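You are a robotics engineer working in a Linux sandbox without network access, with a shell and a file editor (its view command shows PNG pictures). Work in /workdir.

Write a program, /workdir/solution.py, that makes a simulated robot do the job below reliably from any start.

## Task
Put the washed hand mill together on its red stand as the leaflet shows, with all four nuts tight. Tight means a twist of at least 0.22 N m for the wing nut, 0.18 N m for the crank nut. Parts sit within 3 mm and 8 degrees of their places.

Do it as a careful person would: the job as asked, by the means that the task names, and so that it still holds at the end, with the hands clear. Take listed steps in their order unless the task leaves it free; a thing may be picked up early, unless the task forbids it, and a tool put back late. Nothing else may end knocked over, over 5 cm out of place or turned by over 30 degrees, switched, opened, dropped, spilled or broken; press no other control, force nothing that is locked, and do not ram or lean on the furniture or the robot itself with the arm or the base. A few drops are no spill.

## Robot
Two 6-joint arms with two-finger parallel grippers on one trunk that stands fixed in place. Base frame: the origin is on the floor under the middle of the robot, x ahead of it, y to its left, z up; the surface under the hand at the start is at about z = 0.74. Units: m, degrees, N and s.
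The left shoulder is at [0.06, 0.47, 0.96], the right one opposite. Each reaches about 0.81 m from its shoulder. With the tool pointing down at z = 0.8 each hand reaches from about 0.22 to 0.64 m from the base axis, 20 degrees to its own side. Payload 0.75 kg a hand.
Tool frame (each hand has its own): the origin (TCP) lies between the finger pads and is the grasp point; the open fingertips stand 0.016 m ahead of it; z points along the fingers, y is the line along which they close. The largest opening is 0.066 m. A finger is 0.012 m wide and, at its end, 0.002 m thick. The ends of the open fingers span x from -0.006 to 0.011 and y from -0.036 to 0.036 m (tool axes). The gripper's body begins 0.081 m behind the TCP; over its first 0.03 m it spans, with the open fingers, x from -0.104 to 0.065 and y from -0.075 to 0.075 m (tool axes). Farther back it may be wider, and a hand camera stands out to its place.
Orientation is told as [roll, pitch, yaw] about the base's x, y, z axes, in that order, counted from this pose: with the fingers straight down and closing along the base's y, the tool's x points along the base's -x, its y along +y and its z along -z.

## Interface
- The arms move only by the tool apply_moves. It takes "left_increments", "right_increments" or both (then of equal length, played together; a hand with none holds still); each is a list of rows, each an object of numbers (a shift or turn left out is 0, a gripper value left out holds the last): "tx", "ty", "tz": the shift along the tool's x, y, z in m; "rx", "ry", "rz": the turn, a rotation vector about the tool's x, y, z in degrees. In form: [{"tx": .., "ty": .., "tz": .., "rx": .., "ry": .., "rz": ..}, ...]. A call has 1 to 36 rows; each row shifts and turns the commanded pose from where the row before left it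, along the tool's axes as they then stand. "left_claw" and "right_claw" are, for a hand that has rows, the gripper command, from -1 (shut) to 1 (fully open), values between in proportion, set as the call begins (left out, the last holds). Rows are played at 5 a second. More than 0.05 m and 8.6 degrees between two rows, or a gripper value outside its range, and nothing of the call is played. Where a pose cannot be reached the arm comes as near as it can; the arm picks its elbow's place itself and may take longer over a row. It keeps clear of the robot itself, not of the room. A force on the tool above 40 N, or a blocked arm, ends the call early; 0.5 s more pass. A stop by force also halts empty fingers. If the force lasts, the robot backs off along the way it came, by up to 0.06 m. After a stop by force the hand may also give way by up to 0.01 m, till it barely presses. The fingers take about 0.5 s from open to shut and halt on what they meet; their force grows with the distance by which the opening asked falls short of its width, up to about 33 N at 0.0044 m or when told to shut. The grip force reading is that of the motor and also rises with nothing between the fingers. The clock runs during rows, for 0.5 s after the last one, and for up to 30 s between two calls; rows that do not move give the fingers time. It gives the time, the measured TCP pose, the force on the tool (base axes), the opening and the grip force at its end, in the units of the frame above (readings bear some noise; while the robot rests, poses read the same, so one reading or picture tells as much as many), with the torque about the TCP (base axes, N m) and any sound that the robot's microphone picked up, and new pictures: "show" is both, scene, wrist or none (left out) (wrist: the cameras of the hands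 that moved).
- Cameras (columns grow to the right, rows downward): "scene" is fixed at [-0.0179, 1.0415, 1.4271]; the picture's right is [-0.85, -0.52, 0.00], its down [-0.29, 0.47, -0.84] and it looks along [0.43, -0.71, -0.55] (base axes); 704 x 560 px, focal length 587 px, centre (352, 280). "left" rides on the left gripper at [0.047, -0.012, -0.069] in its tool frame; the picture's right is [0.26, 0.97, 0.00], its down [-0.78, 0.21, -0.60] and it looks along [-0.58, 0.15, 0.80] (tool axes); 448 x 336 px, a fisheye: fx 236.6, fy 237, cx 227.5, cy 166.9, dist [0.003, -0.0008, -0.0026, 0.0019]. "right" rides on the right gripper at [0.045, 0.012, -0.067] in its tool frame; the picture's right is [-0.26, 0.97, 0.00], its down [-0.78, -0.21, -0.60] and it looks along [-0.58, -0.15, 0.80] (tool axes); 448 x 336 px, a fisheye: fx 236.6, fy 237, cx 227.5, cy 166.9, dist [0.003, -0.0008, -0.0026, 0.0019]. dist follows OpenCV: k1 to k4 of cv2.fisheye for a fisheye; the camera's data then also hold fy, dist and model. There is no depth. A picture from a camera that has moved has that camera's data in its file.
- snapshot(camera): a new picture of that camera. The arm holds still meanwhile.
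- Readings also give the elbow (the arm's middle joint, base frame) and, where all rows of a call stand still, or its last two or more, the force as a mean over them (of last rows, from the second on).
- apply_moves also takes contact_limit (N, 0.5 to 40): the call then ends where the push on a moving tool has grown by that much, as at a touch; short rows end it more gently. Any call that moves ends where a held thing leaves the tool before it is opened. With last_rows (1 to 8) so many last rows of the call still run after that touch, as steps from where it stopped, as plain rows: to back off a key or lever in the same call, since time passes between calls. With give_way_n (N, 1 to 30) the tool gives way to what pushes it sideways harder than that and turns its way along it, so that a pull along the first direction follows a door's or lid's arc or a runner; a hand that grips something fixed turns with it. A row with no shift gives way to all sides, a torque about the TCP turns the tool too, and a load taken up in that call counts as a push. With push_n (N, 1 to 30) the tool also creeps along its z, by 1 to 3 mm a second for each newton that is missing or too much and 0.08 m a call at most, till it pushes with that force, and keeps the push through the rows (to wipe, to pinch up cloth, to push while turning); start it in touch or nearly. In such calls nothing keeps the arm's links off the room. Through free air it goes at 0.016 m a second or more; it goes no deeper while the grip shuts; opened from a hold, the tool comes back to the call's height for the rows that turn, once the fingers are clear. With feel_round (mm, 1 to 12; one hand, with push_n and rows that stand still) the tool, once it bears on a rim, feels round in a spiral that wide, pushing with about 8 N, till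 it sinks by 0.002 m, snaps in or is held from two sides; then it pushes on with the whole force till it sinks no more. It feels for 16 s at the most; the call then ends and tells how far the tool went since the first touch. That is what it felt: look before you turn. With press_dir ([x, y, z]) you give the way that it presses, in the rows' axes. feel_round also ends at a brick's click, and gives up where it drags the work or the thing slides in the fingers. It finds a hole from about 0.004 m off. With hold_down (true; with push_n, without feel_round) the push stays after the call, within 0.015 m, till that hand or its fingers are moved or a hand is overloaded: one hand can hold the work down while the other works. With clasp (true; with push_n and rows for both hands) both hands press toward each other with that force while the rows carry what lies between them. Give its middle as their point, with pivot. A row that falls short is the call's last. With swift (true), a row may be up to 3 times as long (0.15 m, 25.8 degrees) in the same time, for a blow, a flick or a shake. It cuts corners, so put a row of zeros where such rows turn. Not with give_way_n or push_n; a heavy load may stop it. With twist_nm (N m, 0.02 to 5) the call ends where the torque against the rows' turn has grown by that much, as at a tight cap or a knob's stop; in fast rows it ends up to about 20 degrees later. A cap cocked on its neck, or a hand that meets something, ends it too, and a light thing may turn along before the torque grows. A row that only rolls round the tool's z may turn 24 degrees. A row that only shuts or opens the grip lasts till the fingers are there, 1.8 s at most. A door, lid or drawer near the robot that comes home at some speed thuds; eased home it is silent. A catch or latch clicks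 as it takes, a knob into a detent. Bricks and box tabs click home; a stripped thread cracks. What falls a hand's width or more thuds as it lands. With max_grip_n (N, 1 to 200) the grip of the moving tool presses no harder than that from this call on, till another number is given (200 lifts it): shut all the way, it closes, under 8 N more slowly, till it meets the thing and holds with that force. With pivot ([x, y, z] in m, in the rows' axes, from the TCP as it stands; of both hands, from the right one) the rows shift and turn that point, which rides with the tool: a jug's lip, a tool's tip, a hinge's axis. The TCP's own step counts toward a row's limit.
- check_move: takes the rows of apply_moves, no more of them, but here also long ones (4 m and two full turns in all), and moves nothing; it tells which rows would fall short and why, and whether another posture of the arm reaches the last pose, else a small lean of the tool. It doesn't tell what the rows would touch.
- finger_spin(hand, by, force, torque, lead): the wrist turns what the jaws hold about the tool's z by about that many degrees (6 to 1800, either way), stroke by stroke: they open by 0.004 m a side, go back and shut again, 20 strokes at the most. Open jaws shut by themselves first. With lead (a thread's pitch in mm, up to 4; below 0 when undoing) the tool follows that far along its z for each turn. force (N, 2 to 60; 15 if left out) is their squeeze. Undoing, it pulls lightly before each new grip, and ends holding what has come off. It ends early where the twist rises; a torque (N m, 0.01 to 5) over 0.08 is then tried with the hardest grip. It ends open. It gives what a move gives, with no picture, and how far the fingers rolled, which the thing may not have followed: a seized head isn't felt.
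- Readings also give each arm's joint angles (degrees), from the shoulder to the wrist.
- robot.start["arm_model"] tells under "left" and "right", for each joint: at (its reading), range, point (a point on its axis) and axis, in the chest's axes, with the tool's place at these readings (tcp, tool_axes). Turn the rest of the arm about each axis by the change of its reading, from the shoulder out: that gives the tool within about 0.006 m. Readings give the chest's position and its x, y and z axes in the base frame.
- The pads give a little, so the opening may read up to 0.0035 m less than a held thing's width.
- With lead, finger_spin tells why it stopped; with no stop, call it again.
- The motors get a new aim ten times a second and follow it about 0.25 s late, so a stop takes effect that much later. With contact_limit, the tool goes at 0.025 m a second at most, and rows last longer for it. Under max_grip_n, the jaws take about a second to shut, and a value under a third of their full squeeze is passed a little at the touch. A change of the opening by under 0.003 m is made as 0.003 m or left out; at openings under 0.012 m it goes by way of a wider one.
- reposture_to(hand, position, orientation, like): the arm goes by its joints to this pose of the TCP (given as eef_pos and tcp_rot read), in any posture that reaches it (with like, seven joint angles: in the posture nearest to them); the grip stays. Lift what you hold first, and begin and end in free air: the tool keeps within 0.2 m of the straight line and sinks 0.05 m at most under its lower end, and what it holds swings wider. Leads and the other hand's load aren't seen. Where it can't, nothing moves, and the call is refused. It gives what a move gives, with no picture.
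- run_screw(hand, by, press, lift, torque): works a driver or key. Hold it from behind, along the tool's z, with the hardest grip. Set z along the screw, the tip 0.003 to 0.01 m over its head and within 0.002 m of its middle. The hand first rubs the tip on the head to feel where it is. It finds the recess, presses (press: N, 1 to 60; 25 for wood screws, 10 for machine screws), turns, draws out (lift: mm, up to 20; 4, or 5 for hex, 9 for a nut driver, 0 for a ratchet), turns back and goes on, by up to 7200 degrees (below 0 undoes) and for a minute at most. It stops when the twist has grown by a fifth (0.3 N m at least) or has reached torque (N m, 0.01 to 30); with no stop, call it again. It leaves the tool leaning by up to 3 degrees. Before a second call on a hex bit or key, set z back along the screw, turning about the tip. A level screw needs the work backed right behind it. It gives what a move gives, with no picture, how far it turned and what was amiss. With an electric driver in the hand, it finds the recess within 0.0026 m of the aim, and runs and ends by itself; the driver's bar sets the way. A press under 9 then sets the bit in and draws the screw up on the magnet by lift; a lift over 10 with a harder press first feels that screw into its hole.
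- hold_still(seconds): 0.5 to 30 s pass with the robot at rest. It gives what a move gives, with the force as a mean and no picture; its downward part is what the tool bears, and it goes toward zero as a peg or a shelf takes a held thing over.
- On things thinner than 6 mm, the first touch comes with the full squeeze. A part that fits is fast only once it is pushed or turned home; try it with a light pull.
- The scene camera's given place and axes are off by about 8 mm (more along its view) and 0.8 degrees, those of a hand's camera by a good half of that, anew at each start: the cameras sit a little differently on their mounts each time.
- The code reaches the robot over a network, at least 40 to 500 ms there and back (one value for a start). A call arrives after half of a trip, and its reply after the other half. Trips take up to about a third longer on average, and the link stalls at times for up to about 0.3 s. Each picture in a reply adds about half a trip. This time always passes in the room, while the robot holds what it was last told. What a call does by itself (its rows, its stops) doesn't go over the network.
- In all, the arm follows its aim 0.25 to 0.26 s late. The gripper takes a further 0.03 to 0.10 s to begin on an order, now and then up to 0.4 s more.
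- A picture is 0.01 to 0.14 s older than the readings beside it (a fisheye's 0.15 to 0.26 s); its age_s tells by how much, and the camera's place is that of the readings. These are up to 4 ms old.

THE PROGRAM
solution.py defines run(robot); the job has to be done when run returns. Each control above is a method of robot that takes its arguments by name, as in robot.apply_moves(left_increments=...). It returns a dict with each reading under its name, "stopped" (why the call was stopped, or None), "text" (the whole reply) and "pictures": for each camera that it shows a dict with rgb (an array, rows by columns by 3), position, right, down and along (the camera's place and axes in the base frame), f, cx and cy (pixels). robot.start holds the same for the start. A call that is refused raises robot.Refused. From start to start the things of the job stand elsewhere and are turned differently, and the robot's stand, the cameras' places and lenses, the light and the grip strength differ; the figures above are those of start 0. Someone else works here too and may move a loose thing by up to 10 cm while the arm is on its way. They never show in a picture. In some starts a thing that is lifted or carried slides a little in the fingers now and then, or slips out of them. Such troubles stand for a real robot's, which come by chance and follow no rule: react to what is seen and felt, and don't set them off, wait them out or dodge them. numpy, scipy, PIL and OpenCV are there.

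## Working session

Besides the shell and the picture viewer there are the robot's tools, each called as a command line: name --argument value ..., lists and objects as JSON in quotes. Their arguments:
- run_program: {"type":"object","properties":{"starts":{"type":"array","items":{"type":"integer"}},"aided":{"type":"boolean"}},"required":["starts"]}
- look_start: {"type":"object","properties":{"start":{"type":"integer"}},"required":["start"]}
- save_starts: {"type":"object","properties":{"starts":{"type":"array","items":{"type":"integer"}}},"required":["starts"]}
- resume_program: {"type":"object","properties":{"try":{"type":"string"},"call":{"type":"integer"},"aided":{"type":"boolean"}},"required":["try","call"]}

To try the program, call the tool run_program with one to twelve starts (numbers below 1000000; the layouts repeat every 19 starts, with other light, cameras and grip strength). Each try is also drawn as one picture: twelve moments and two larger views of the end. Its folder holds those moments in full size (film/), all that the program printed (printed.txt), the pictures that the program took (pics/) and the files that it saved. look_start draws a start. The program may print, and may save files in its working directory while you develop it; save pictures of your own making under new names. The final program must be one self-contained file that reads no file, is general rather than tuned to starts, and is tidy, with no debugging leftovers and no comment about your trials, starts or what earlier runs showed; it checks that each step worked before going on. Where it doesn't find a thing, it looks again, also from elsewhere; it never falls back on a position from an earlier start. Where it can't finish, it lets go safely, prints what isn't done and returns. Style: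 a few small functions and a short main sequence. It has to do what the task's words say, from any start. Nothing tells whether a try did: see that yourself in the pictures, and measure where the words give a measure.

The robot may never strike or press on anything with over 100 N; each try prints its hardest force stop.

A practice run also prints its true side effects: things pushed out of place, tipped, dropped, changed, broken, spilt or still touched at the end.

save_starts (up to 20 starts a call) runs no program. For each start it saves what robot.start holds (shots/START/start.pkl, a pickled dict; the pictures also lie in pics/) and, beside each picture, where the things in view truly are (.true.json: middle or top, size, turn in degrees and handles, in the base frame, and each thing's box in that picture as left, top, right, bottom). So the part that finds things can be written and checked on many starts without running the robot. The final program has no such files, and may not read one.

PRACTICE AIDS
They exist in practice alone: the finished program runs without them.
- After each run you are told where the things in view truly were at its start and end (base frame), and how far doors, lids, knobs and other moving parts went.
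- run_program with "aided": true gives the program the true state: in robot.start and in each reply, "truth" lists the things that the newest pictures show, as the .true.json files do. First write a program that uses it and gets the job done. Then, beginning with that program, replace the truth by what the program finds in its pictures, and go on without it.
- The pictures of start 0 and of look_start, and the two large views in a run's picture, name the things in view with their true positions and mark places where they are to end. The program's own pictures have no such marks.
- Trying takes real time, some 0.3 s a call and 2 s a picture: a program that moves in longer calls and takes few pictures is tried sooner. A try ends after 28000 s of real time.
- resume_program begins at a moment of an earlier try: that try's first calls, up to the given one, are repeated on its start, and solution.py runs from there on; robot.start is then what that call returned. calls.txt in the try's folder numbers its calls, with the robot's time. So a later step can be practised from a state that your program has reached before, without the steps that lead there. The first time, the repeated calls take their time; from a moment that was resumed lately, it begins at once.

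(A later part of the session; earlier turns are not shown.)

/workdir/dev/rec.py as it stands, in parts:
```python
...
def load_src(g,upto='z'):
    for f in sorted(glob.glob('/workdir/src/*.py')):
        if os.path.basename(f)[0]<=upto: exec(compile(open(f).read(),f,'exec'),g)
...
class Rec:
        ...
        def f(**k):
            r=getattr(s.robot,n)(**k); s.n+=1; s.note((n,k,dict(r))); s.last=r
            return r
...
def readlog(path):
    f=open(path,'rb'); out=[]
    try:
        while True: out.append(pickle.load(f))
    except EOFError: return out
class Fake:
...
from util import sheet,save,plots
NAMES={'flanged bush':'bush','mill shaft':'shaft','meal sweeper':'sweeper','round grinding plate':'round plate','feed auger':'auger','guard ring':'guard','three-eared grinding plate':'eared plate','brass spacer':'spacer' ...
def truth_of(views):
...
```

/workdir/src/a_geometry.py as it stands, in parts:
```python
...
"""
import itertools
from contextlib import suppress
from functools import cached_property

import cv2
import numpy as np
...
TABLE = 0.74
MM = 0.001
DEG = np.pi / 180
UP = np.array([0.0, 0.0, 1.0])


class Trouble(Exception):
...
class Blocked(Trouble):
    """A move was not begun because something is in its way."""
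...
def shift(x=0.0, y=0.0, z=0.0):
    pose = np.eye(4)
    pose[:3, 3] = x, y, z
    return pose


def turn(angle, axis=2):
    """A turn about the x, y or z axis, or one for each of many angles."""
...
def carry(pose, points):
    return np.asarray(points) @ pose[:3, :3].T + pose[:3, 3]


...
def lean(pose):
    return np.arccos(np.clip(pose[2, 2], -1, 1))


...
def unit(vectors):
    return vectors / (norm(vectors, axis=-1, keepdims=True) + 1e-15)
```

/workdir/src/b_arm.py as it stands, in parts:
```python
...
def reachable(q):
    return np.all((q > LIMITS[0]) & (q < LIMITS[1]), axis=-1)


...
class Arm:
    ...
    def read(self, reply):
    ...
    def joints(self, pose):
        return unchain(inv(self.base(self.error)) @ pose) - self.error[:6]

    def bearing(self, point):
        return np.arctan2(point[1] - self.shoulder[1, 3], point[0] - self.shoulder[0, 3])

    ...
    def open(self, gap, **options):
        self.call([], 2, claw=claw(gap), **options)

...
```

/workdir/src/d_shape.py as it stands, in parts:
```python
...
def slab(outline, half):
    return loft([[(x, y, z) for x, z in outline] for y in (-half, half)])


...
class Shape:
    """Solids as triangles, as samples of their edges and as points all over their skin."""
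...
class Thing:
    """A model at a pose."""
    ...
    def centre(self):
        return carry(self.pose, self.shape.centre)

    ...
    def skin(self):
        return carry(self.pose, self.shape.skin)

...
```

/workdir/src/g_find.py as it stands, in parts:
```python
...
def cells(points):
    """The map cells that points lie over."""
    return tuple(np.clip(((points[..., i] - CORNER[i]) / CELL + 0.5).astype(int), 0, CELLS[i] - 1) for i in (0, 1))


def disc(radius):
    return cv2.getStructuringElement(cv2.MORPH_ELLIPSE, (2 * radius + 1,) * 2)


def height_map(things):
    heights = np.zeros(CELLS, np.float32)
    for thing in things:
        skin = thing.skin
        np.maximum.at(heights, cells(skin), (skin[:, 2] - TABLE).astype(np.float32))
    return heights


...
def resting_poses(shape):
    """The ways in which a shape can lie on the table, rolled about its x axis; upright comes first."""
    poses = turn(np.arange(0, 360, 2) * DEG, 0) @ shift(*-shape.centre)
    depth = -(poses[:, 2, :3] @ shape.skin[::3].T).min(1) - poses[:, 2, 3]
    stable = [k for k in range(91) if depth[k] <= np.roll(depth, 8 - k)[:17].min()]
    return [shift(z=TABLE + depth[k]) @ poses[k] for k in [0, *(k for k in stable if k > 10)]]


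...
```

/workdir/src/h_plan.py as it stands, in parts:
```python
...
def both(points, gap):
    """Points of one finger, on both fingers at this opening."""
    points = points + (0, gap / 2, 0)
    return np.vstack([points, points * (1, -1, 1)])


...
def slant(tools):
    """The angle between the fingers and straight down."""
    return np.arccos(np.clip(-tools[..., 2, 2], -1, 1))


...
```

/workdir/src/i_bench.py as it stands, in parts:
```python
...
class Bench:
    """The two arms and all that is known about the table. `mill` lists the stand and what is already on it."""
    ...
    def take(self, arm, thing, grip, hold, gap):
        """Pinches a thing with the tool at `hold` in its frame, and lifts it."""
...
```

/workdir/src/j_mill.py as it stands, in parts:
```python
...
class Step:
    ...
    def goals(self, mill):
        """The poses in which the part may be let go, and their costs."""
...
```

View /workdir/tmp/a.png

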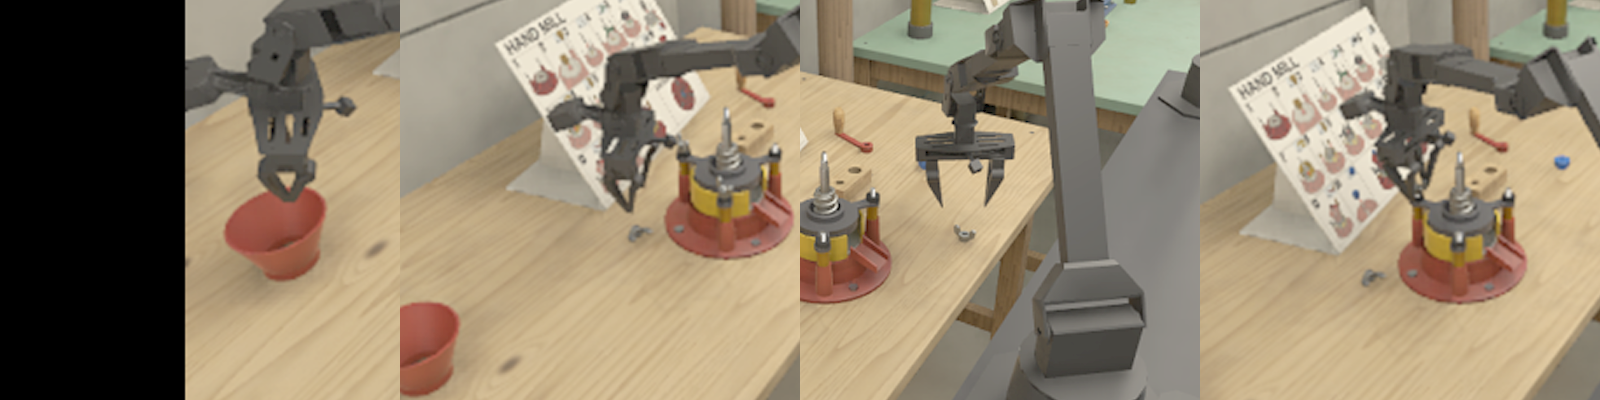

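```bash
cd /workdir; cat > tmp/p4.py <<'E'
exec(open('/workdir/dev/rec.py').read()); load_src(globals())
from scipy.spatial import cKDTree
np.set_printoptions(precision=1,suppress=True,linewidth=220)
def cube(side):
    s=-1 if side=='left' else 1
    R=np.eye(4); R[:3,:3]=np.c_[[0.26*-s,0.97,0],[-0.78,-0.21*s,-0.6],[-0.58,-0.15*s,0.8]]; R[:3,3]=(0.046,0.012*s,-0.068)
    return np.vstack([carry(R,Shape(box(-11,11,11,-22,0),step=6*MM).skin),Shape(box(15,50,6,-96,-82),step=8*MM).skin+(0,0.008*s,0)])
PARTS=lambda side:{'rail':Shape(box(-20,20,75,-100,-81),box(-35,35,40,-200,-100),step=8*MM).skin,'cam':cube(side),'d405':Shape(box(-104,-20,24,-145,-95),step=8*MM).skin}
cases=[(1,'sweeper',0),(6,'spacer',0),(6,'spacer',1),(8,'sweeper',0),(8,'crank',0),(14,'sweeper',0),(14,'spacer',None),(15,'crank',0),(18,'crank nut',0)]
for n,name,k in cases:
    b=Bench(Fake(pickle.load(open(f'shots/{n}/start.pkl','rb'))))
    F,leaf=pickle.load(open(f'tmp/found{n}.pkl','rb')); T=[Thing(*f) for f in F]
    same=[t for t in T if t.name==name]; th=same[k] if k is not None else max(same,key=lambda t:t.centre[0])
    obst=[t for t in T if t is not th and t.name in('stand','block')]
    lp=np.c_[X[leaf>0],Y[leaf>0],leaf[leaf>0]+TABLE][::3]
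    P=np.vstack([t.skin for t in obst]+[lp]); owner=np.concatenate([[t.name]*len(t.skin) for t in obst]+[['leaf']*len(lp)]); tree=cKDTree(P)
    frames={'sweeper':[('hub',[shift(z=19*MM)@turn(a*DEG) for a in range(0,180,5)],32),('blade',[turn(a*DEG)@shift(r*MM,0,12*MM) for a in(30,150,270) for r in(32,42)],4)],
      'spacer':[('top',[shift(z=20*MM)@turn(a*DEG) for a in range(0,180,5)],18)],'crank nut':[('top',[shift(z=14*MM)@turn(a*DEG) for a in range(0,180,5)],31)],
      'crank':[('hub',[shift(z=9*MM)@turn(a*DEG) for a in range(-60,61,5)],26),('knob',[shift(89.5*MM,0,37*MM)@turn(a*DEG) for a in range(0,180,5)],25)]}[name]
    print(n,name,th.centre[:2]*1000,'R',[int(1000*norm(th.centre[:2]-a.shoulder[:2,3])) for a in b.arms])
    for tag,fr,w in frames:
      for arm in b.arms:
        H=np.array([th.pose@f@turn(np.pi+t*DEG,1)@turn(r)@shift(-2.5*MM,0,-(TIP-3*MM)) for f in fr for t in range(-62,63,3) for r in(0,np.pi)])
        q=arm.joints(H); ok=np.all((q>LIMITS[0])&(q<LIMITS[1]),1); res=[]
        for h,qq in zip(H[ok],q[ok]):
            parts={**{k:carry(h,v) for k,v in PARTS_(arm.side).items()},'root':carry(h,both(FINGER_ROOT,(w+10)*MM)),'fore':carry(h@shift(z=-HAND)@turn(-qq[5])@turn(-qq[4],1),FOREARM_SIDES)} if 'PARTS_' in globals() else None
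            if parts is None:
                PP={s:PARTS(s) for s in('left','right')}; PARTS_=PP.get; continue
            worst=[]
            for kk,v in parts.items():
                d,i=tree.query(v,distance_upper_bound=0.03); j=d.argmin(); worst.append((d[j],kk,owner[min(i[j],len(owner)-1)])); worst.append((v[:,2].min()-TABLE,kk,'table'))
            res.append((min(worst),slant(h)/DEG,qq/DEG))
        if res:
            r=max(res,key=lambda r:r[0][0]); print('   ',tag,arm.side,len(res),'room %.1f'%(r[0][0]/MM),r[0][1:],'slant %d'%r[1],r[2], 'n>5mm',sum(x[0][0]>0.005 for x in res))
E
OMP_NUM_THREADS=1 timeout 560 python3 tmp/p4.py
```

```text
1 sweeper [633.   19.6] R [753, 728]
    hub left 4 room 0.4 ('d405', np.str_('block')) slant 49 [ -37.4   65.7   50.6  -10.6   15.  -167.3] n>5mm 0
6 spacer [678.4 111.1] R [848, 714]
    top left 80 room 26.0 ('rail', np.str_('stand')) slant 43 [-33.3  65.7  46.2  23.6  28.3 -33. ] n>5mm 14
6 spacer [643.3  56.7] R [785, 714]
    top left 74 room 5.7 ('root', np.str_('block')) slant 52 [-31.   63.4  56.2 -56.8  17.8  67.5] n>5mm 4
8 sweeper [635.4 116.9] R [821, 675]
    hub left 302 room 16.9 ('rail', np.str_('stand')) slant 28 [ -27.3   65.    41.8  -17.6   49.7 -141.9] n>5mm 49
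    blade left 25 room 0.7 ('rail', np.str_('stand')) slant 25 [-30.3  54.9  62.5  -4.4  37.8   9.3] n>5mm 0
8 crank [635.  -14.3] R [733, 751]
    knob right 1 room 0.6 ('d405', np.str_('block')) slant 52 [ 39.2  65.8  48.4  16.5  14.5 160.8] n>5mm 0
    knob left 54 room 25.7 ('root', np.str_('block')) slant 46 [-37.6  65.3  45.2 -14.2  24.4  18.6] n>5mm 22
14 sweeper [623.4 113.9] R [811, 666]
    hub left 352 room 19.3 ('rail', np.str_('stand')) slant 24 [-34.3  63.4  43.7   8.6  49.  -19.7] n>5mm 46
    blade left 46 room 5.9 ('rail', np.str_('stand')) slant 15 [-34.3  62.8  44.1   5.   57.7 -17.6] n>5mm 1
14 spacer [619.6  -8.9] R [725, 736]
    top right 25 room 5.0 ('root', np.str_('block')) slant 47 [ 37.5  65.4  49.6  20.2  19.4 154.6] n>5mm 0
15 crank [ 703.4 -101. ] R [741, 860]
18 crank nut [604.8  47.5] R [751, 689]
    top left 194 room 1.4 ('root', np.str_('block')) slant 30 [-40.2  65.1  43.9  11.5  41.4 158.6] n>5mm 0
```

```bash
cd /workdir; sed -i 's/^LIMITS = .*/LIMITS = np.radians([(-100, -60, 21, -110, 8, -170), (100, 69.5, 165, 110, 121, 170)])/' src/b_arm.py; sed -i "s/(q>LIMITS\[0\])&(q<LIMITS\[1\])/(q>LIMITS[0]+0.7*DEG)\&(q<LIMITS[1]-0.7*DEG)/" tmp/p4.py; OMP_NUM_THREADS=1 timeout 560 python3 tmp/p4.py; python3 - <<'E'
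import pickle,numpy as np
for n in (15,8):
    F,_=pickle.load(open(f'/workdir/tmp/found{n}.pkl','rb'))
    for a,p in F:
        if a in('crank','block'): print(n,a,p[:2,3].round(3),np.degrees(np.arctan2(p[1,0],p[0,0])).round(),(p@[0.0895,0,0,1])[:2].round(3))
E
```

```text
1 sweeper [633.   19.6] R [753, 728]
    hub left 71 room 10.0 ('root', np.str_('block')) slant 45 [ -34.8   68.1   43.8  -27.4   25.9 -143.5] n>5mm 3
6 spacer [678.4 111.1] R [848, 714]
    top left 147 room 26.0 ('rail', np.str_('stand')) slant 40 [-33.1  67.5  41.   18.4  33.9 -27.8] n>5mm 34
6 spacer [643.3  56.7] R [785, 714]
    top left 148 room 9.6 ('root', np.str_('block')) slant 46 [-29.1  68.1  42.8 -40.7  34.5  57.9] n>5mm 9
8 sweeper [635.4 116.9] R [821, 675]
    hub left 379 room 22.9 ('rail', np.str_('stand')) slant 25 [-34.4  67.9  34.6  11.5  54.8 -27.5] n>5mm 80
    blade left 28 room 0.7 ('rail', np.str_('stand')) slant 25 [-30.3  54.9  62.5  -4.4  37.8   9.3] n>5mm 0
8 crank [635.  -14.3] R [733, 751]
    hub right 10 room 12.6 ('root', 'table') slant 50 [ 27.7  68.6  46.4  49.5  26.8 -64.1] n>5mm 2
    knob right 59 room 15.4 ('cam', np.str_('block')) slant 49 [ 43.3  68.5  40.2 -25.3  25.3  32.4] n>5mm 27
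    knob left 114 room 42.4 ('root', 'table') slant 46 [-35.   67.5  40.7 -29.4  31.1  40.4] n>5mm 55
14 sweeper [623.4 113.9] R [811, 666]
    hub left 427 room 24.0 ('rail', np.str_('stand')) slant 21 [-34.7  67.7  34.3   9.1  57.7 -24.3] n>5mm 66
    blade left 54 room 12.2 ('rail', np.str_('stand')) slant 12 [-34.   66.4  36.2   3.7  64.8 -16.4] n>5mm 3
14 spacer [619.6  -8.9] R [725, 736]
    top right 98 room 10.2 ('root', np.str_('block')) slant 41 [ 37.8  68.3  40.3  11.2  31.1 163.7] n>5mm 15
    top left 41 room 6.8 ('root', np.str_('block')) slant 51 [-36.9  68.6  45.1 -40.8  20.1  49.4] n>5mm 1
15 crank [ 703.4 -101. ] R [741, 860]
    knob right 23 room 34.5 ('cam', 'table') slant 55 [ 29.4  68.4  44.1  32.8  15.3 -37.7] n>5mm 20
18 crank nut [604.8  47.5] R [751, 689]
    top left 273 room 2.8 ('root', np.str_('block')) slant 34 [-43.   68.1  38.5  24.6  46.6 -45.4] n>5mm 0
15 crank [ 0.719 -0.163] 104.0 [ 0.697 -0.076]
15 block [0.591 0.024] -90.0 [ 0.591 -0.065]
8 crank [ 0.661 -0.072] 114.0 [0.624 0.009]
8 block [ 0.542 -0.021] -90.0 [ 0.542 -0.111]
```

```bash
cd /workdir; cp -r src tmp/src_019; cat > src/h_plan.py <<'E'


# ---------------------------------------------------------------- planning

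TRUNK_TOP = 0.97
BODY = Shape(box(-20, 20, 75, -100, -81), slab([(38, -74), (55, -61), (68, -79), (51, -96), (20, -96), (20, -84)], 24),
             box(-104, -20, 24, -145, -95), box(-35, 35, 40, -200, -100), step=11 * MM).skin
FINGER_TIP = SHAPES['finger'].skin[SHAPES['finger'].skin[:, 2] > -8 * MM]
FINGER_ROOT = SHAPES['finger'].skin[SHAPES['finger'].skin[:, 2] <= -8 * MM][::5]
FOREARM_SIDES = np.array([(0.036 * np.cos(a), 0.036 * np.sin(a), -z) for a in np.arange(10) * 36 * DEG
                          for z in np.arange(-0.02, 0.3, 0.02)])
Plan = namedtuple('Plan', 'cost arm grip hold gap goal', defaults=[np.inf] + 5 * [None])


def both(points, gap):
    """Points of one finger, on both fingers at this opening."""
    points = points + (0, gap / 2, 0)
    return np.vstack([points, points * (1, -1, 1)])


def hand_points(*gaps):
    return np.vstack([BODY[::2], *(both(np.vstack([FINGER_ROOT[::3], FINGER_TIP[::10]]), gap) for gap in gaps)])


def spots(poses, points):
    """Where the points lie at each of many poses."""
    poses = poses.astype(np.float32)
    return points.astype(np.float32) @ poses[:, :3, :3].swapaxes(1, 2) + poses[:, None, :3, 3]


class Terrain:
    """The heights of what stands on the table, widened by several margins."""
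    MARGINS = {0: 0.0, 1: 1.5 * MM, 2: 3.5 * MM, 4: 6.5 * MM, 7: 12 * MM, 11: 20 * MM}

    def __init__(self, things, keep_off):
        heights = np.maximum(height_map(things), keep_off)
        heights[(X < 0.155) & (abs(Y) < 0.2)] = TRUNK_TOP - TABLE
        heights = np.where(heights > 0, heights + TABLE, 0).astype(np.float32)
        self.layers = [(cv2.dilate(heights, disc(radius)), margin) for radius, margin in self.MARGINS.items()]

    def room(self, points):
        """For each set of points, its distance from the things, up to 25 mm."""
        over, room = np.ravel_multi_index(cells(points), CELLS), np.full(len(points), 25 * MM)
        for layer, margin in self.layers:
            room = np.minimum(room, np.maximum((points[..., 2] - layer.take(over)).min(1), margin))
        return room

    def arm_room(self, arm, q, points):
        """The same for the forearm and for points that ride with the tool, with the table counted in."""
        rooms = []
        for some in np.array_split(q, len(q) // 200 + 1):
            tools = arm.tool(some)
            forearms = tools @ shift(z=-HAND) @ turn(-some[:, 5]) @ turn(-some[:, 4], 1)
            places = np.hstack([spots(tools, points), spots(forearms, FOREARM_SIDES)])
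            rooms.append(np.minimum(self.room(places), places[..., 2].min(1) - TABLE))
        return np.concatenate(rooms)


def strain(q):
    """How awkward postures are: near a joint's limit, or stretched; infinite where they cannot be taken."""
    margin = np.minimum(q - LIMITS[0], LIMITS[1] - q) / DEG
    cost = (np.clip(1 - margin / (10, 10, 22, 25, 20, 25), 0, 1) ** 2).sum(-1) * 2 + (q[..., 5] / np.pi) ** 2 * 0.2
    return np.where(margin.min(-1) > 0.8, cost, np.inf)


def slant(tools):
    """The angle between the fingers and straight down."""
    return np.arccos(np.clip(-tools[..., 2, 2], -1, 1))


def route(arm, goal, terrain, points):
    """Postures that lead to the goal, high enough for the points that ride with the tool to clear everything."""
    def risk(a, b):
        ends = spots(arm.tool(np.linspace(a, b, 5)), points[::20])
        count = int(norm(np.diff(ends, axis=0), axis=2).max() * 4 / (12 * MM)) + 2
        room = terrain.arm_room(arm, np.linspace(a, b, count), points)
        return (np.clip(1 - room / (20 * MM), 0, 1) ** 2).sum() + 100 * (room < 3 * MM).sum()

    def ways_up(q):
        tool, ways = arm.tool(q), [(0.0, q)]
        back = -unit((tool[:3, 3] - arm.shoulder[:3, 3]) * (1, 1, 0))
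        for rise in np.arange(0.04, min(0.34, 1.15 - tool[2, 3]), 0.04):
            above = arm.joints(np.array([shift(*(rise * UP + b * back)) @ tool for b in np.arange(0, rise + 0.01, 0.02)]))
            ways += [(rise + risk(q, way), way) for way in above[reachable(above)][:1]]
        return ways

    best, pairs = (np.inf, []), itertools.product(ways_up(arm.q), ways_up(goal))
    for cost, a, b in sorted(((up + down, a, b) for (up, a), (down, b) in pairs), key=cheapest):
        if cost < best[0]:
            best = min(best, (cost + risk(a, b), [a, b, goal]), key=cheapest)
    if best[0] > 100:
        raise Blocked('there is no free way for the arm')
    return [q for q, last in zip(best[1], [arm.q, *best[1]]) if abs(q - last).max() > 1e-6]


class Grip:
    """A way to pinch a part, in millimetres and degrees in its own frame: at which height, how wide it is there, how
    far the fingertips reach past that point and from which sides. A wall is pinched at a `radius` and has a `slope`;
    a knob stands `aside`. `middle` is the point across the fingers that meets the part."""

    def __init__(self, z, width, past=5, sides=range(0, 360, 5), radius=0, slope=0, aside=0, middle=2.5):
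        self.width, self.sides, self.slope = width * MM, np.radians(sides), slope * DEG
        self.origin, self.point = shift(aside * MM), shift(0, radius * MM, z * MM) @ turn(-self.slope, 0)
        self.pinch = shift(middle * MM, 0, TIP - past * MM)
        self.release = np.clip(self.width + 6 * MM, 14 * MM, OPENING)
        self.rolls = (0, np.pi) if radius or slope else (0,)

    def tools(self, limit, fine):
        """The tool's poses in the part's frame, tilted up to a limit. A tilted fingertip is drawn back a little."""
        tilts = np.arange(-limit, limit + 1, 2 if fine else 8) * DEG
        back = np.array([shift(z=-min(2.5 * abs(np.sin(2 * tilt)), 1.5) * MM) for tilt in tilts])
        sides = turn(self.sides if fine or len(self.sides) < 12 else self.sides[::3])[:, None]
        return np.concatenate([self.origin @ sides @ self.point @ turn(np.pi + tilts, 1) @ turn(roll)
                               @ inv(self.pinch) @ back for roll in self.rolls]).reshape(-1, 4, 4)


# The first grip of each part serves to put it in its place, the others only to move it about on the table.
GRIPS = {
    'bush': [Grip(24.5, 34)],
    'shaft': [Grip(122, 16, 8, range(0, 360, 60))],
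    'sweeper': [Grip(18, 32, 5, range(30, 390, 60)), Grip(21, 32, 2.5)],
    'round plate': [Grip(13.5, 31.2)],
    'auger': [Grip(31, 34, 8)],
    'guard': [Grip(34, 4, 6, range(135, 410, 5), 56)],
    'spacer': [Grip(18, 18, 8), Grip(21, 18, 3)],
    'eared plate': [Grip(13.5, 58)],
    'buffer': [Grip(5.5, 22, 4)],
    'wing nut': [Grip(6.5, 16.8, 4.5, (0, 180), middle=0.7), Grip(18, 38.6, 5, (90, 270)), Grip(5.75, 11.5, 4, [0], slope=90)],
    'hopper': [Grip(62, 3, 7, radius=51.3, slope=21.6)],
    'crank': [Grip(7.5, 26, 5, [*range(-30, 45, 5), *range(150, 215, 5)]),
              Grip(37, 25, 6, [*range(45, 140, 5), *range(225, 320, 5)], aside=89.5)],
    'crank nut': [Grip(12.5, 31.4, middle=0.7), Grip(14.5, 31.4, 3)],
}
LIFT = 40 * MM


def reach_costs(arm, tools, rise):
    """How awkward it is to come straight down to these poses from so far above."""
    cost = np.maximum(strain(arm.joints(tools)), 0.5 * strain(arm.joints(shift(z=rise) @ tools)))
    return np.where(slant(tools) < 58 * DEG, cost + (slant(tools) / (35 * DEG)) ** 2, np.inf)


def ease(arm, points):
    """How awkward it is for an arm to pinch something at these points."""
    tools = np.array([turn(arm.bearing(points.T)) @ turn(np.pi - tilt, 1) for tilt in np.arange(0, 57, 7) * DEG])
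    tools[..., :3, 3] = points
    return reach_costs(arm, tools, LIFT).min(0)


def crowding(arm, tools, gap, terrain, tip_terrain):
    """How tight it is for the hand at these poses; infinite where it would strike something."""
    tips = spots(tools, both(FINGER_TIP, gap))
    tip_room = np.where(tips[..., 2].min(1) > TABLE - 0.5 * MM, tip_terrain.room(tips), 0)
    room = terrain.arm_room(arm, arm.joints(tools), np.vstack([BODY, both(FINGER_ROOT, gap)]))
    cost = np.clip(1 - tip_room / (6 * MM), 0, 1) ** 2 + 1.5 * np.clip(1 - room / (12 * MM), 0, 1) ** 2
    return np.where((tip_room > 0.5 * MM) & (room > 1.2 * MM), cost + 4 * (room < 2.5 * MM), np.inf)


def pickups(arms, thing, grips, others, keep_off):
    """The ways to take a thing: for each arm and grip a plan of arrays, without a goal."""
    terrains = Terrain([*others, thing], keep_off), Terrain(others, keep_off)
    for fine in (False, True):
        ways = []
        for arm, (rank, grip) in itertools.product(arms, enumerate(grips)):
            holds = grip.tools(176 if lean(thing.pose) > 30 * DEG else 56, fine)
            askew = np.arcsin(np.clip(abs((thing.pose @ holds)[:, 2, 1]), 0, 1)) * (thing.name != 'hopper')
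            costs = reach_costs(arm, thing.pose @ holds, LIFT) + np.where(askew < 30 * DEG, 3 * askew ** 2, np.inf)
            holds, costs = holds[np.isfinite(costs)], costs[np.isfinite(costs)] + 0.3 * rank
            if len(holds):
                gaps = np.minimum(grip.width + np.array([18, 12, 7]) * MM, OPENING)
                tight = np.array([crowding(arm, thing.pose @ holds, gap, *terrains) + 0.3 * k for k, gap in enumerate(gaps)])
                ways.append(Plan(costs + tight.min(0), arm, grip, holds, gaps[tight.argmin(0)]))
        if least_cost(ways) < 2.5:
            break
    return ways


def least_cost(ways):
    return min((way.cost.min() for way in ways), default=np.inf)


def best_plan(ways, goals, goal_costs, rise, terrain):
    """The cheapest pair of a way to take a thing and a goal to let it go at."""
    best = Plan()
    for costs, arm, grip, holds, gaps, _ in ways:
        some = np.argsort(costs)[:min(np.isfinite(costs).sum(), 200000 // len(goals))]
        bounds = [reach_costs(arm, goals @ holds[k], rise) + costs[k] + goal_costs for k in some]
        bounds = np.ravel(bounds)
        order = np.argsort(bounds)[:np.isfinite(bounds).sum()]
        for batch in np.array_split(order, len(order) // 150 + 1)[:60]:
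            if not len(batch) or bounds[batch[0]] > best.cost:
                break
            hold, goal = some[batch // len(goals)], batch % len(goals)
            total = bounds[batch] + crowding(arm, goals[goal] @ holds[hold], grip.release, terrain, terrain)
            k = total.argmin()
            best = min(best, Plan(total[k], arm, grip, holds[hold[k]], gaps[hold[k]], goals[goal[k]]), key=cheapest)
    return best
E
python3 - <<'E'
import re
p='/workdir/src/a_geometry.py'; s=open(p).read()
s=s.replace("import itertools\nfrom contextlib","import itertools\nfrom collections import namedtuple\nfrom contextlib").replace("from functools import cached_property\n","from functools import cached_property\nfrom operator import itemgetter\n")
s=s.replace("UP = np.array([0.0, 0.0, 1.0])\n","UP = np.array([0.0, 0.0, 1.0])\ncheapest = itemgetter(0)\n")
open(p,'w').write(s)
E
OMP_NUM_THREADS=1 python3 - <<'E'
exec(open('/workdir/dev/rec.py').read()); load_src(globals(),'h')
for n in SHAPES: print(n,[(round(lean(r)/DEG),round((r[2,3]-TABLE)/MM,1)) for r in resting_poses(SHAPES[n])])
for n in range(19):
    F,_=pickle.load(open(f'/workdir/tmp/found{n}.pkl','rb')); print(n,[(a[:3],round(lean(p)/DEG),round((Thing(a,p).skin[:,2].min()-TABLE)/MM)) for a,p in F if lean(p)>3*DEG or abs(p[2,3]-TABLE)>0.003 and a!='shaft'])
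E
```

```text
finger [(0, np.float64(75.0)), (88, np.float64(-0.5))]
thumb [(0, np.float64(75.0)), (110, np.float64(7.3))]
stand [(0, np.float64(0.0)), (104, np.float64(100.6)), (180, np.float64(114.0))]
block [(0, np.float64(0.0)), (90, np.float64(22.0)), (180, np.float64(30.1))]
bush [(0, np.float64(0.0)), (74, np.float64(11.1)), (180, np.float64(28.0))]
shaft [(0, np.float64(0.0)), (94, np.float64(17.0))]
sweeper [(0, np.float64(0.0)), (180, np.float64(23.0))]
round plate [(0, np.float64(0.0)), (180, np.float64(18.0))]
auger [(0, np.float64(0.0)), (90, np.float64(14.9)), (180, np.float64(40.0))]
guard [(0, np.float64(0.0)), (90, np.float64(58.0)), (180, np.float64(40.0))]
spacer [(0, np.float64(0.0)), (90, np.float64(8.9)), (180, np.float64(26.0))]
eared plate [(0, np.float64(0.0)), (180, np.float64(19.0))]
buffer [(0, np.float64(0.0)), (102, np.float64(11.9)), (180, np.float64(9.0))]
wing nut [(0, np.float64(0.0)), (90, np.float64(8.3)), (122, np.float64(12.9))]
hopper [(0, np.float64(0.0)), (72, np.float64(31.3)), (180, np.float64(70.0))]
crank [(0, np.float64(0.0)), (90, np.float64(13.0))]
crank nut [(0, np.float64(0.0)), (90, np.float64(15.6)), (180, np.float64(18.0))]
0 [('win', 87, 1), ('win', 92, 1), ('win', 91, 2)]
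1 [('win', 92, 2), ('win', 88, 1), ('win', 91, 2)]
2 [('win', 89, 1), ('win', 92, 1), ('win', 91, 1)]
3 [('bus', 75, 0), ('win', 91, 2), ('win', 93, 2), ('win', 90, 1)]
4 [('bus', 75, -1), ('win', 91, 1), ('win', 91, 2), ('win', 90, 2)]
5 [('bus', 0, 8), ('win', 91, 2), ('win', 89, 1), ('win', 92, 0)]
6 [('win', 90, 2), ('win', 88, 1), ('win', 90, 1)]
7 [('bus', 0, 9), ('win', 91, 2), ('win', 88, 1), ('win', 87, 0)]
8 [('win', 92, 2), ('win', 90, 1), ('win', 91, 2)]
9 [('win', 89, 2), ('win', 92, 1), ('win', 92, 1)]
10 [('win', 91, 2), ('win', 89, 2), ('win', 92, 1)]
11 [('win', 88, 2), ('win', 93, 1), ('win', 85, -2)]
12 [('win', 95, 1), ('win', 88, 1), ('win', 91, 2)]
13 [('win', 91, 2), ('win', 93, 2), ('win', 93, 2)]
14 [('win', 91, 2), ('win', 94, 2), ('win', 91, 2)]
15 [('win', 88, 1), ('win', 91, 1), ('win', 92, 0)]
16 [('win', 91, 2), ('win', 90, 1), ('win', 91, 2)]
17 [('win', 92, 2), ('win', 92, 1), ('win', 91, 0)]
18 [('win', 88, 1), ('win', 89, 2), ('win', 93, 2)]
```

```bash
cd /workdir; for r in 015_start0 016_start0 019_start0; do grep -B1 "\] placed" runs/$r/say.txt | grep -v "^--" | cut -c1-100 | paste - - | sed 's/  */ /g'; done; echo; for r in 015_start0 016_start0 019_start0 015_start3; do grep "fit see_load\|fit take\|fit look_down" runs/$r/say.txt | awk '{k=$3" "$4; for(i=5;i<=NF;i++) if($i=="sup") s=$(i+1); a[k]=a[k]" "s} END{for(k in a) print k,a[k]}' | sort; done
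```

```text
[33] fit adjust bush 2 sup 0.72 [-0.34 -0.34 -0.12 -0.14 -0.14 -0.03]	[33] placed [-0.45 -0.18 -0.12 -0.19 -0.05 -0.03]
[60] fit adjust shaft 2 sup 0.55 [0.19 -0.44 0.07 -0.03 0.07 -1.99]	[60] placed [0.48 0.10 0.07 -0.07 -0.03 -1.99]
[111] fit adjust sweeper 2 sup 0.67 [-0.11 0.13 0.82 -0.02 -0.19 0.04]	[111] placed [0.12 0.08 0.82 -0.19 0.01 0.04]
[138] fit adjust round plate 2 sup 0.70 [0.55 -0.79 0.84 -0.06 0.06 -0.43]	[138] placed [0.87 -0.39 0.84 -0.08 0.02 -0.43]
[165] fit adjust auger 2 sup 0.59 [0.39 0.35 1.07 0.27 0.06 1.33]	[165] placed [-0.09 -0.57 1.07 -0.20 -0.19 1.33]
[185] fit adjust guard 2 sup 0.77 [0.08 -1.44 0.02 0.03 -0.12 -1.24]	[185] placed [0.12 -1.26 0.00 0.03 -0.12 -1.24]
[226] fit adjust spacer 2 sup 0.66 [-0.57 0.14 0.68 -0.15 -0.21 0.09]	[226] placed [-0.24 -0.47 0.68 0.17 -0.20 0.09]
[253] fit adjust spacer 2 sup 0.53 [-0.25 0.24 -0.45 0.10 -0.05 0.01]	[253] placed [-0.29 0.19 -0.45 0.11 -0.02 0.01]
[274] fit adjust spacer 2 sup 0.53 [0.77 0.19 1.55 0.03 -0.06 0.01]	[274] placed [-0.56 0.58 1.55 0.04 0.06 0.01]
[300] fit adjust eared plate 2 sup 0.60 [0.84 -0.71 0.20 0.05 0.22 0.12]	[300] placed [-1.02 -0.36 0.20 0.16 -0.16 0.12]
[324] fit adjust buffer 2 sup 0.70 [-0.93 -0.62 0.77 0.03 0.01 -0.04]	[324] placed [-1.09 0.22 0.77 0.03 -0.02 -0.04]
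[370] fit adjust buffer 2 sup 0.68 [-0.96 -0.05 0.82 0.01 -0.01 0.01]	[370] placed [-0.29 0.91 0.82 -0.00 -0.01 0.01]
[399] fit adjust buffer 2 sup 0.64 [-1.53 -1.24 0.92 0.01 0.01 0.00]	[399] placed [-1.96 0.22 0.92 0.02 -0.00 0.00]
[539] fit adjust wing nut 2 sup 0.33 [-0.42 0.70 -1.80 -0.08 -0.03 1.92]	[539] placed [-0.68 0.30 -1.63 -0.04 -0.08 -23.56]
[674] fit adjust wing nut 2 sup 0.36 [-0.20 0.51 -0.93 -0.03 -0.10 1.49]	[674] placed [0.38 -0.35 -0.29 -0.05 0.09 -24.22]
[809] fit adjust wing nut 2 sup 0.32 [-0.10 0.53 -2.48 -0.02 0.08 2.74]	[809] placed [0.39 -0.27 -2.41 0.08 -0.03 -30.26]
[831] fit adjust hopper 2 sup 0.66 [-0.17 -0.24 -0.19 -0.13 0.25 0.12]	[831] placed [0.23 -0.41 -0.19 -0.28 -0.06 0.12]
[875] fit adjust crank 2 sup 0.53 [1.29 -1.32 -2.23 1.13 -0.05 0.63]	[875] placed [0.84 0.65 -0.97 -0.01 1.13 0.63]

look_down bush  0.65 0.62
look_down round  0.58 0.60
look_down shaft  0.56 0.40 0.57 0.43 0.62 0.47 0.25 0.41
look_down stand  0.57
look_down sweeper  0.63 0.63
see_load auger  0.49 0.48 0.51 0.54
see_load bush  0.65 0.68 0.67
see_load guard  0.77 0.76
see_load round  0.55 0.55 0.56 0.59
see_load shaft  0.47 0.50 0.42
see_load sweeper  0.65 0.68 0.66 0.52 0.52 0.52 0.57
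take auger  0.49
take bush  0.73
take guard  0.74
take round  0.59
take shaft  0.45
take sweeper  0.68 0.57
look_down buffer  0.59 0.60 0.51
look_down eared  0.63
look_down guard  0.62
look_down spacer  0.57 0.64 0.51
see_load buffer  0.40 0.50 0.56 0.54 0.60 0.55 0.39 0.50 0.48 0.53 0.49 0.53 0.47
see_load eared  0.51 0.49 0.51
see_load guard  0.76 0.76
see_load spacer  0.68 0.69 0.70 0.61 0.64 0.74 0.63 0.70 0.54 0.56 0.55 0.59
see_load wing  0.68 0.66 0.69 0.48 0.56 0.55
take buffer  0.70 0.72 0.71 0.71
take eared  0.52
take guard  0.73
take spacer  0.71 0.69 0.68 0.65
take wing  0.62 0.50
look_down buffer  0.58
look_down crank  0.47
look_down eared  0.57
look_down hopper  0.56 0.58
look_down shaft  0.57 0.65 0.58
look_down wing  0.56 0.50 0.48
see_load crank  0.64 0.67 0.72 0.53 0.62 0.62 0.60 0.60 0.65 0.64 0.58 0.56 0.60
see_load hopper  0.56 0.68 0.67
see_load wing  0.38 0.41 0.43 0.50 0.56 0.57 0.42 0.44 0.43 0.44 0.53 0.58 0.41 0.52 0.43
take crank  0.61 0.63 0.74 0.71
take hopper  0.65
take wing  0.40 0.51 0.51 0.45 0.56
see_load bush  0.66 0.66
take bush  0.68
```

```bash
cd /workdir; free -m; nproc; cat /sys/fs/cgroup/memory.max 2>/dev/null; for d in runs/008_* runs/009_*; do echo $d $(stat -c '%w' $d/log.pkl | cut -c12-19) $(stat -c '%y' $d/log.pkl | cut -c12-19) $(wc -l < $d/calls.txt); done; df -h /workdir | tail -1; du -sh runs; OMP_NUM_THREADS=1 python3 - <<'E'
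exec(open('/workdir/dev/rec.py').read())
import numpy as np
for r,off in (('runs/016_start0',165),('runs/019_start0',422)):
    L=readlog(r+'/log.pkl')
    print([(k+off,round(e[2][s+'_finger_gap']*1000,1)) for k,e in enumerate(L) for s in('left','right') if e[1].get(s+'_claw')==-1 and e[2][s+'_finger_gap']<0.01])
E
```

```text
               total        used        free      shared  buff/cache   available
Mem:            3984         340        3646          13         221        3644
Swap:              0           0           0
2
runs/008_start0 21:37:59 21:39:49 103
runs/008_start1 21:38:01 21:40:09 103
runs/008_start2 21:38:15 21:40:09 103
runs/008_start3 21:37:46 21:39:40 103
runs/008_start4 21:38:00 21:40:03 103
runs/008_start5 21:37:59 21:39:59 103
runs/008_start6 21:38:15 21:40:07 103
runs/008_start7 21:37:46 21:39:47 103
runs/008_start8 21:37:45 21:39:42 103
runs/008_start9 21:37:46 21:39:44 103
runs/009_start10 21:40:41 21:42:34 103
runs/009_start11 21:40:57 21:42:59 103
runs/009_start12 21:40:41 21:42:51 103
runs/009_start13 21:41:13 21:43:12 103
runs/009_start14 21:40:41 21:42:57 103
runs/009_start15 21:40:41 21:42:43 103
runs/009_start16 21:40:57 21:42:59 103
runs/009_start17 21:40:57 21:42:55 103
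runs/009_start18 21:40:57 21:42:56 103
/dev/vda        252G  2.9G   79G   4% /
1.4G	runs
[(176, 3.4)]
[(817, 1.6)]
```

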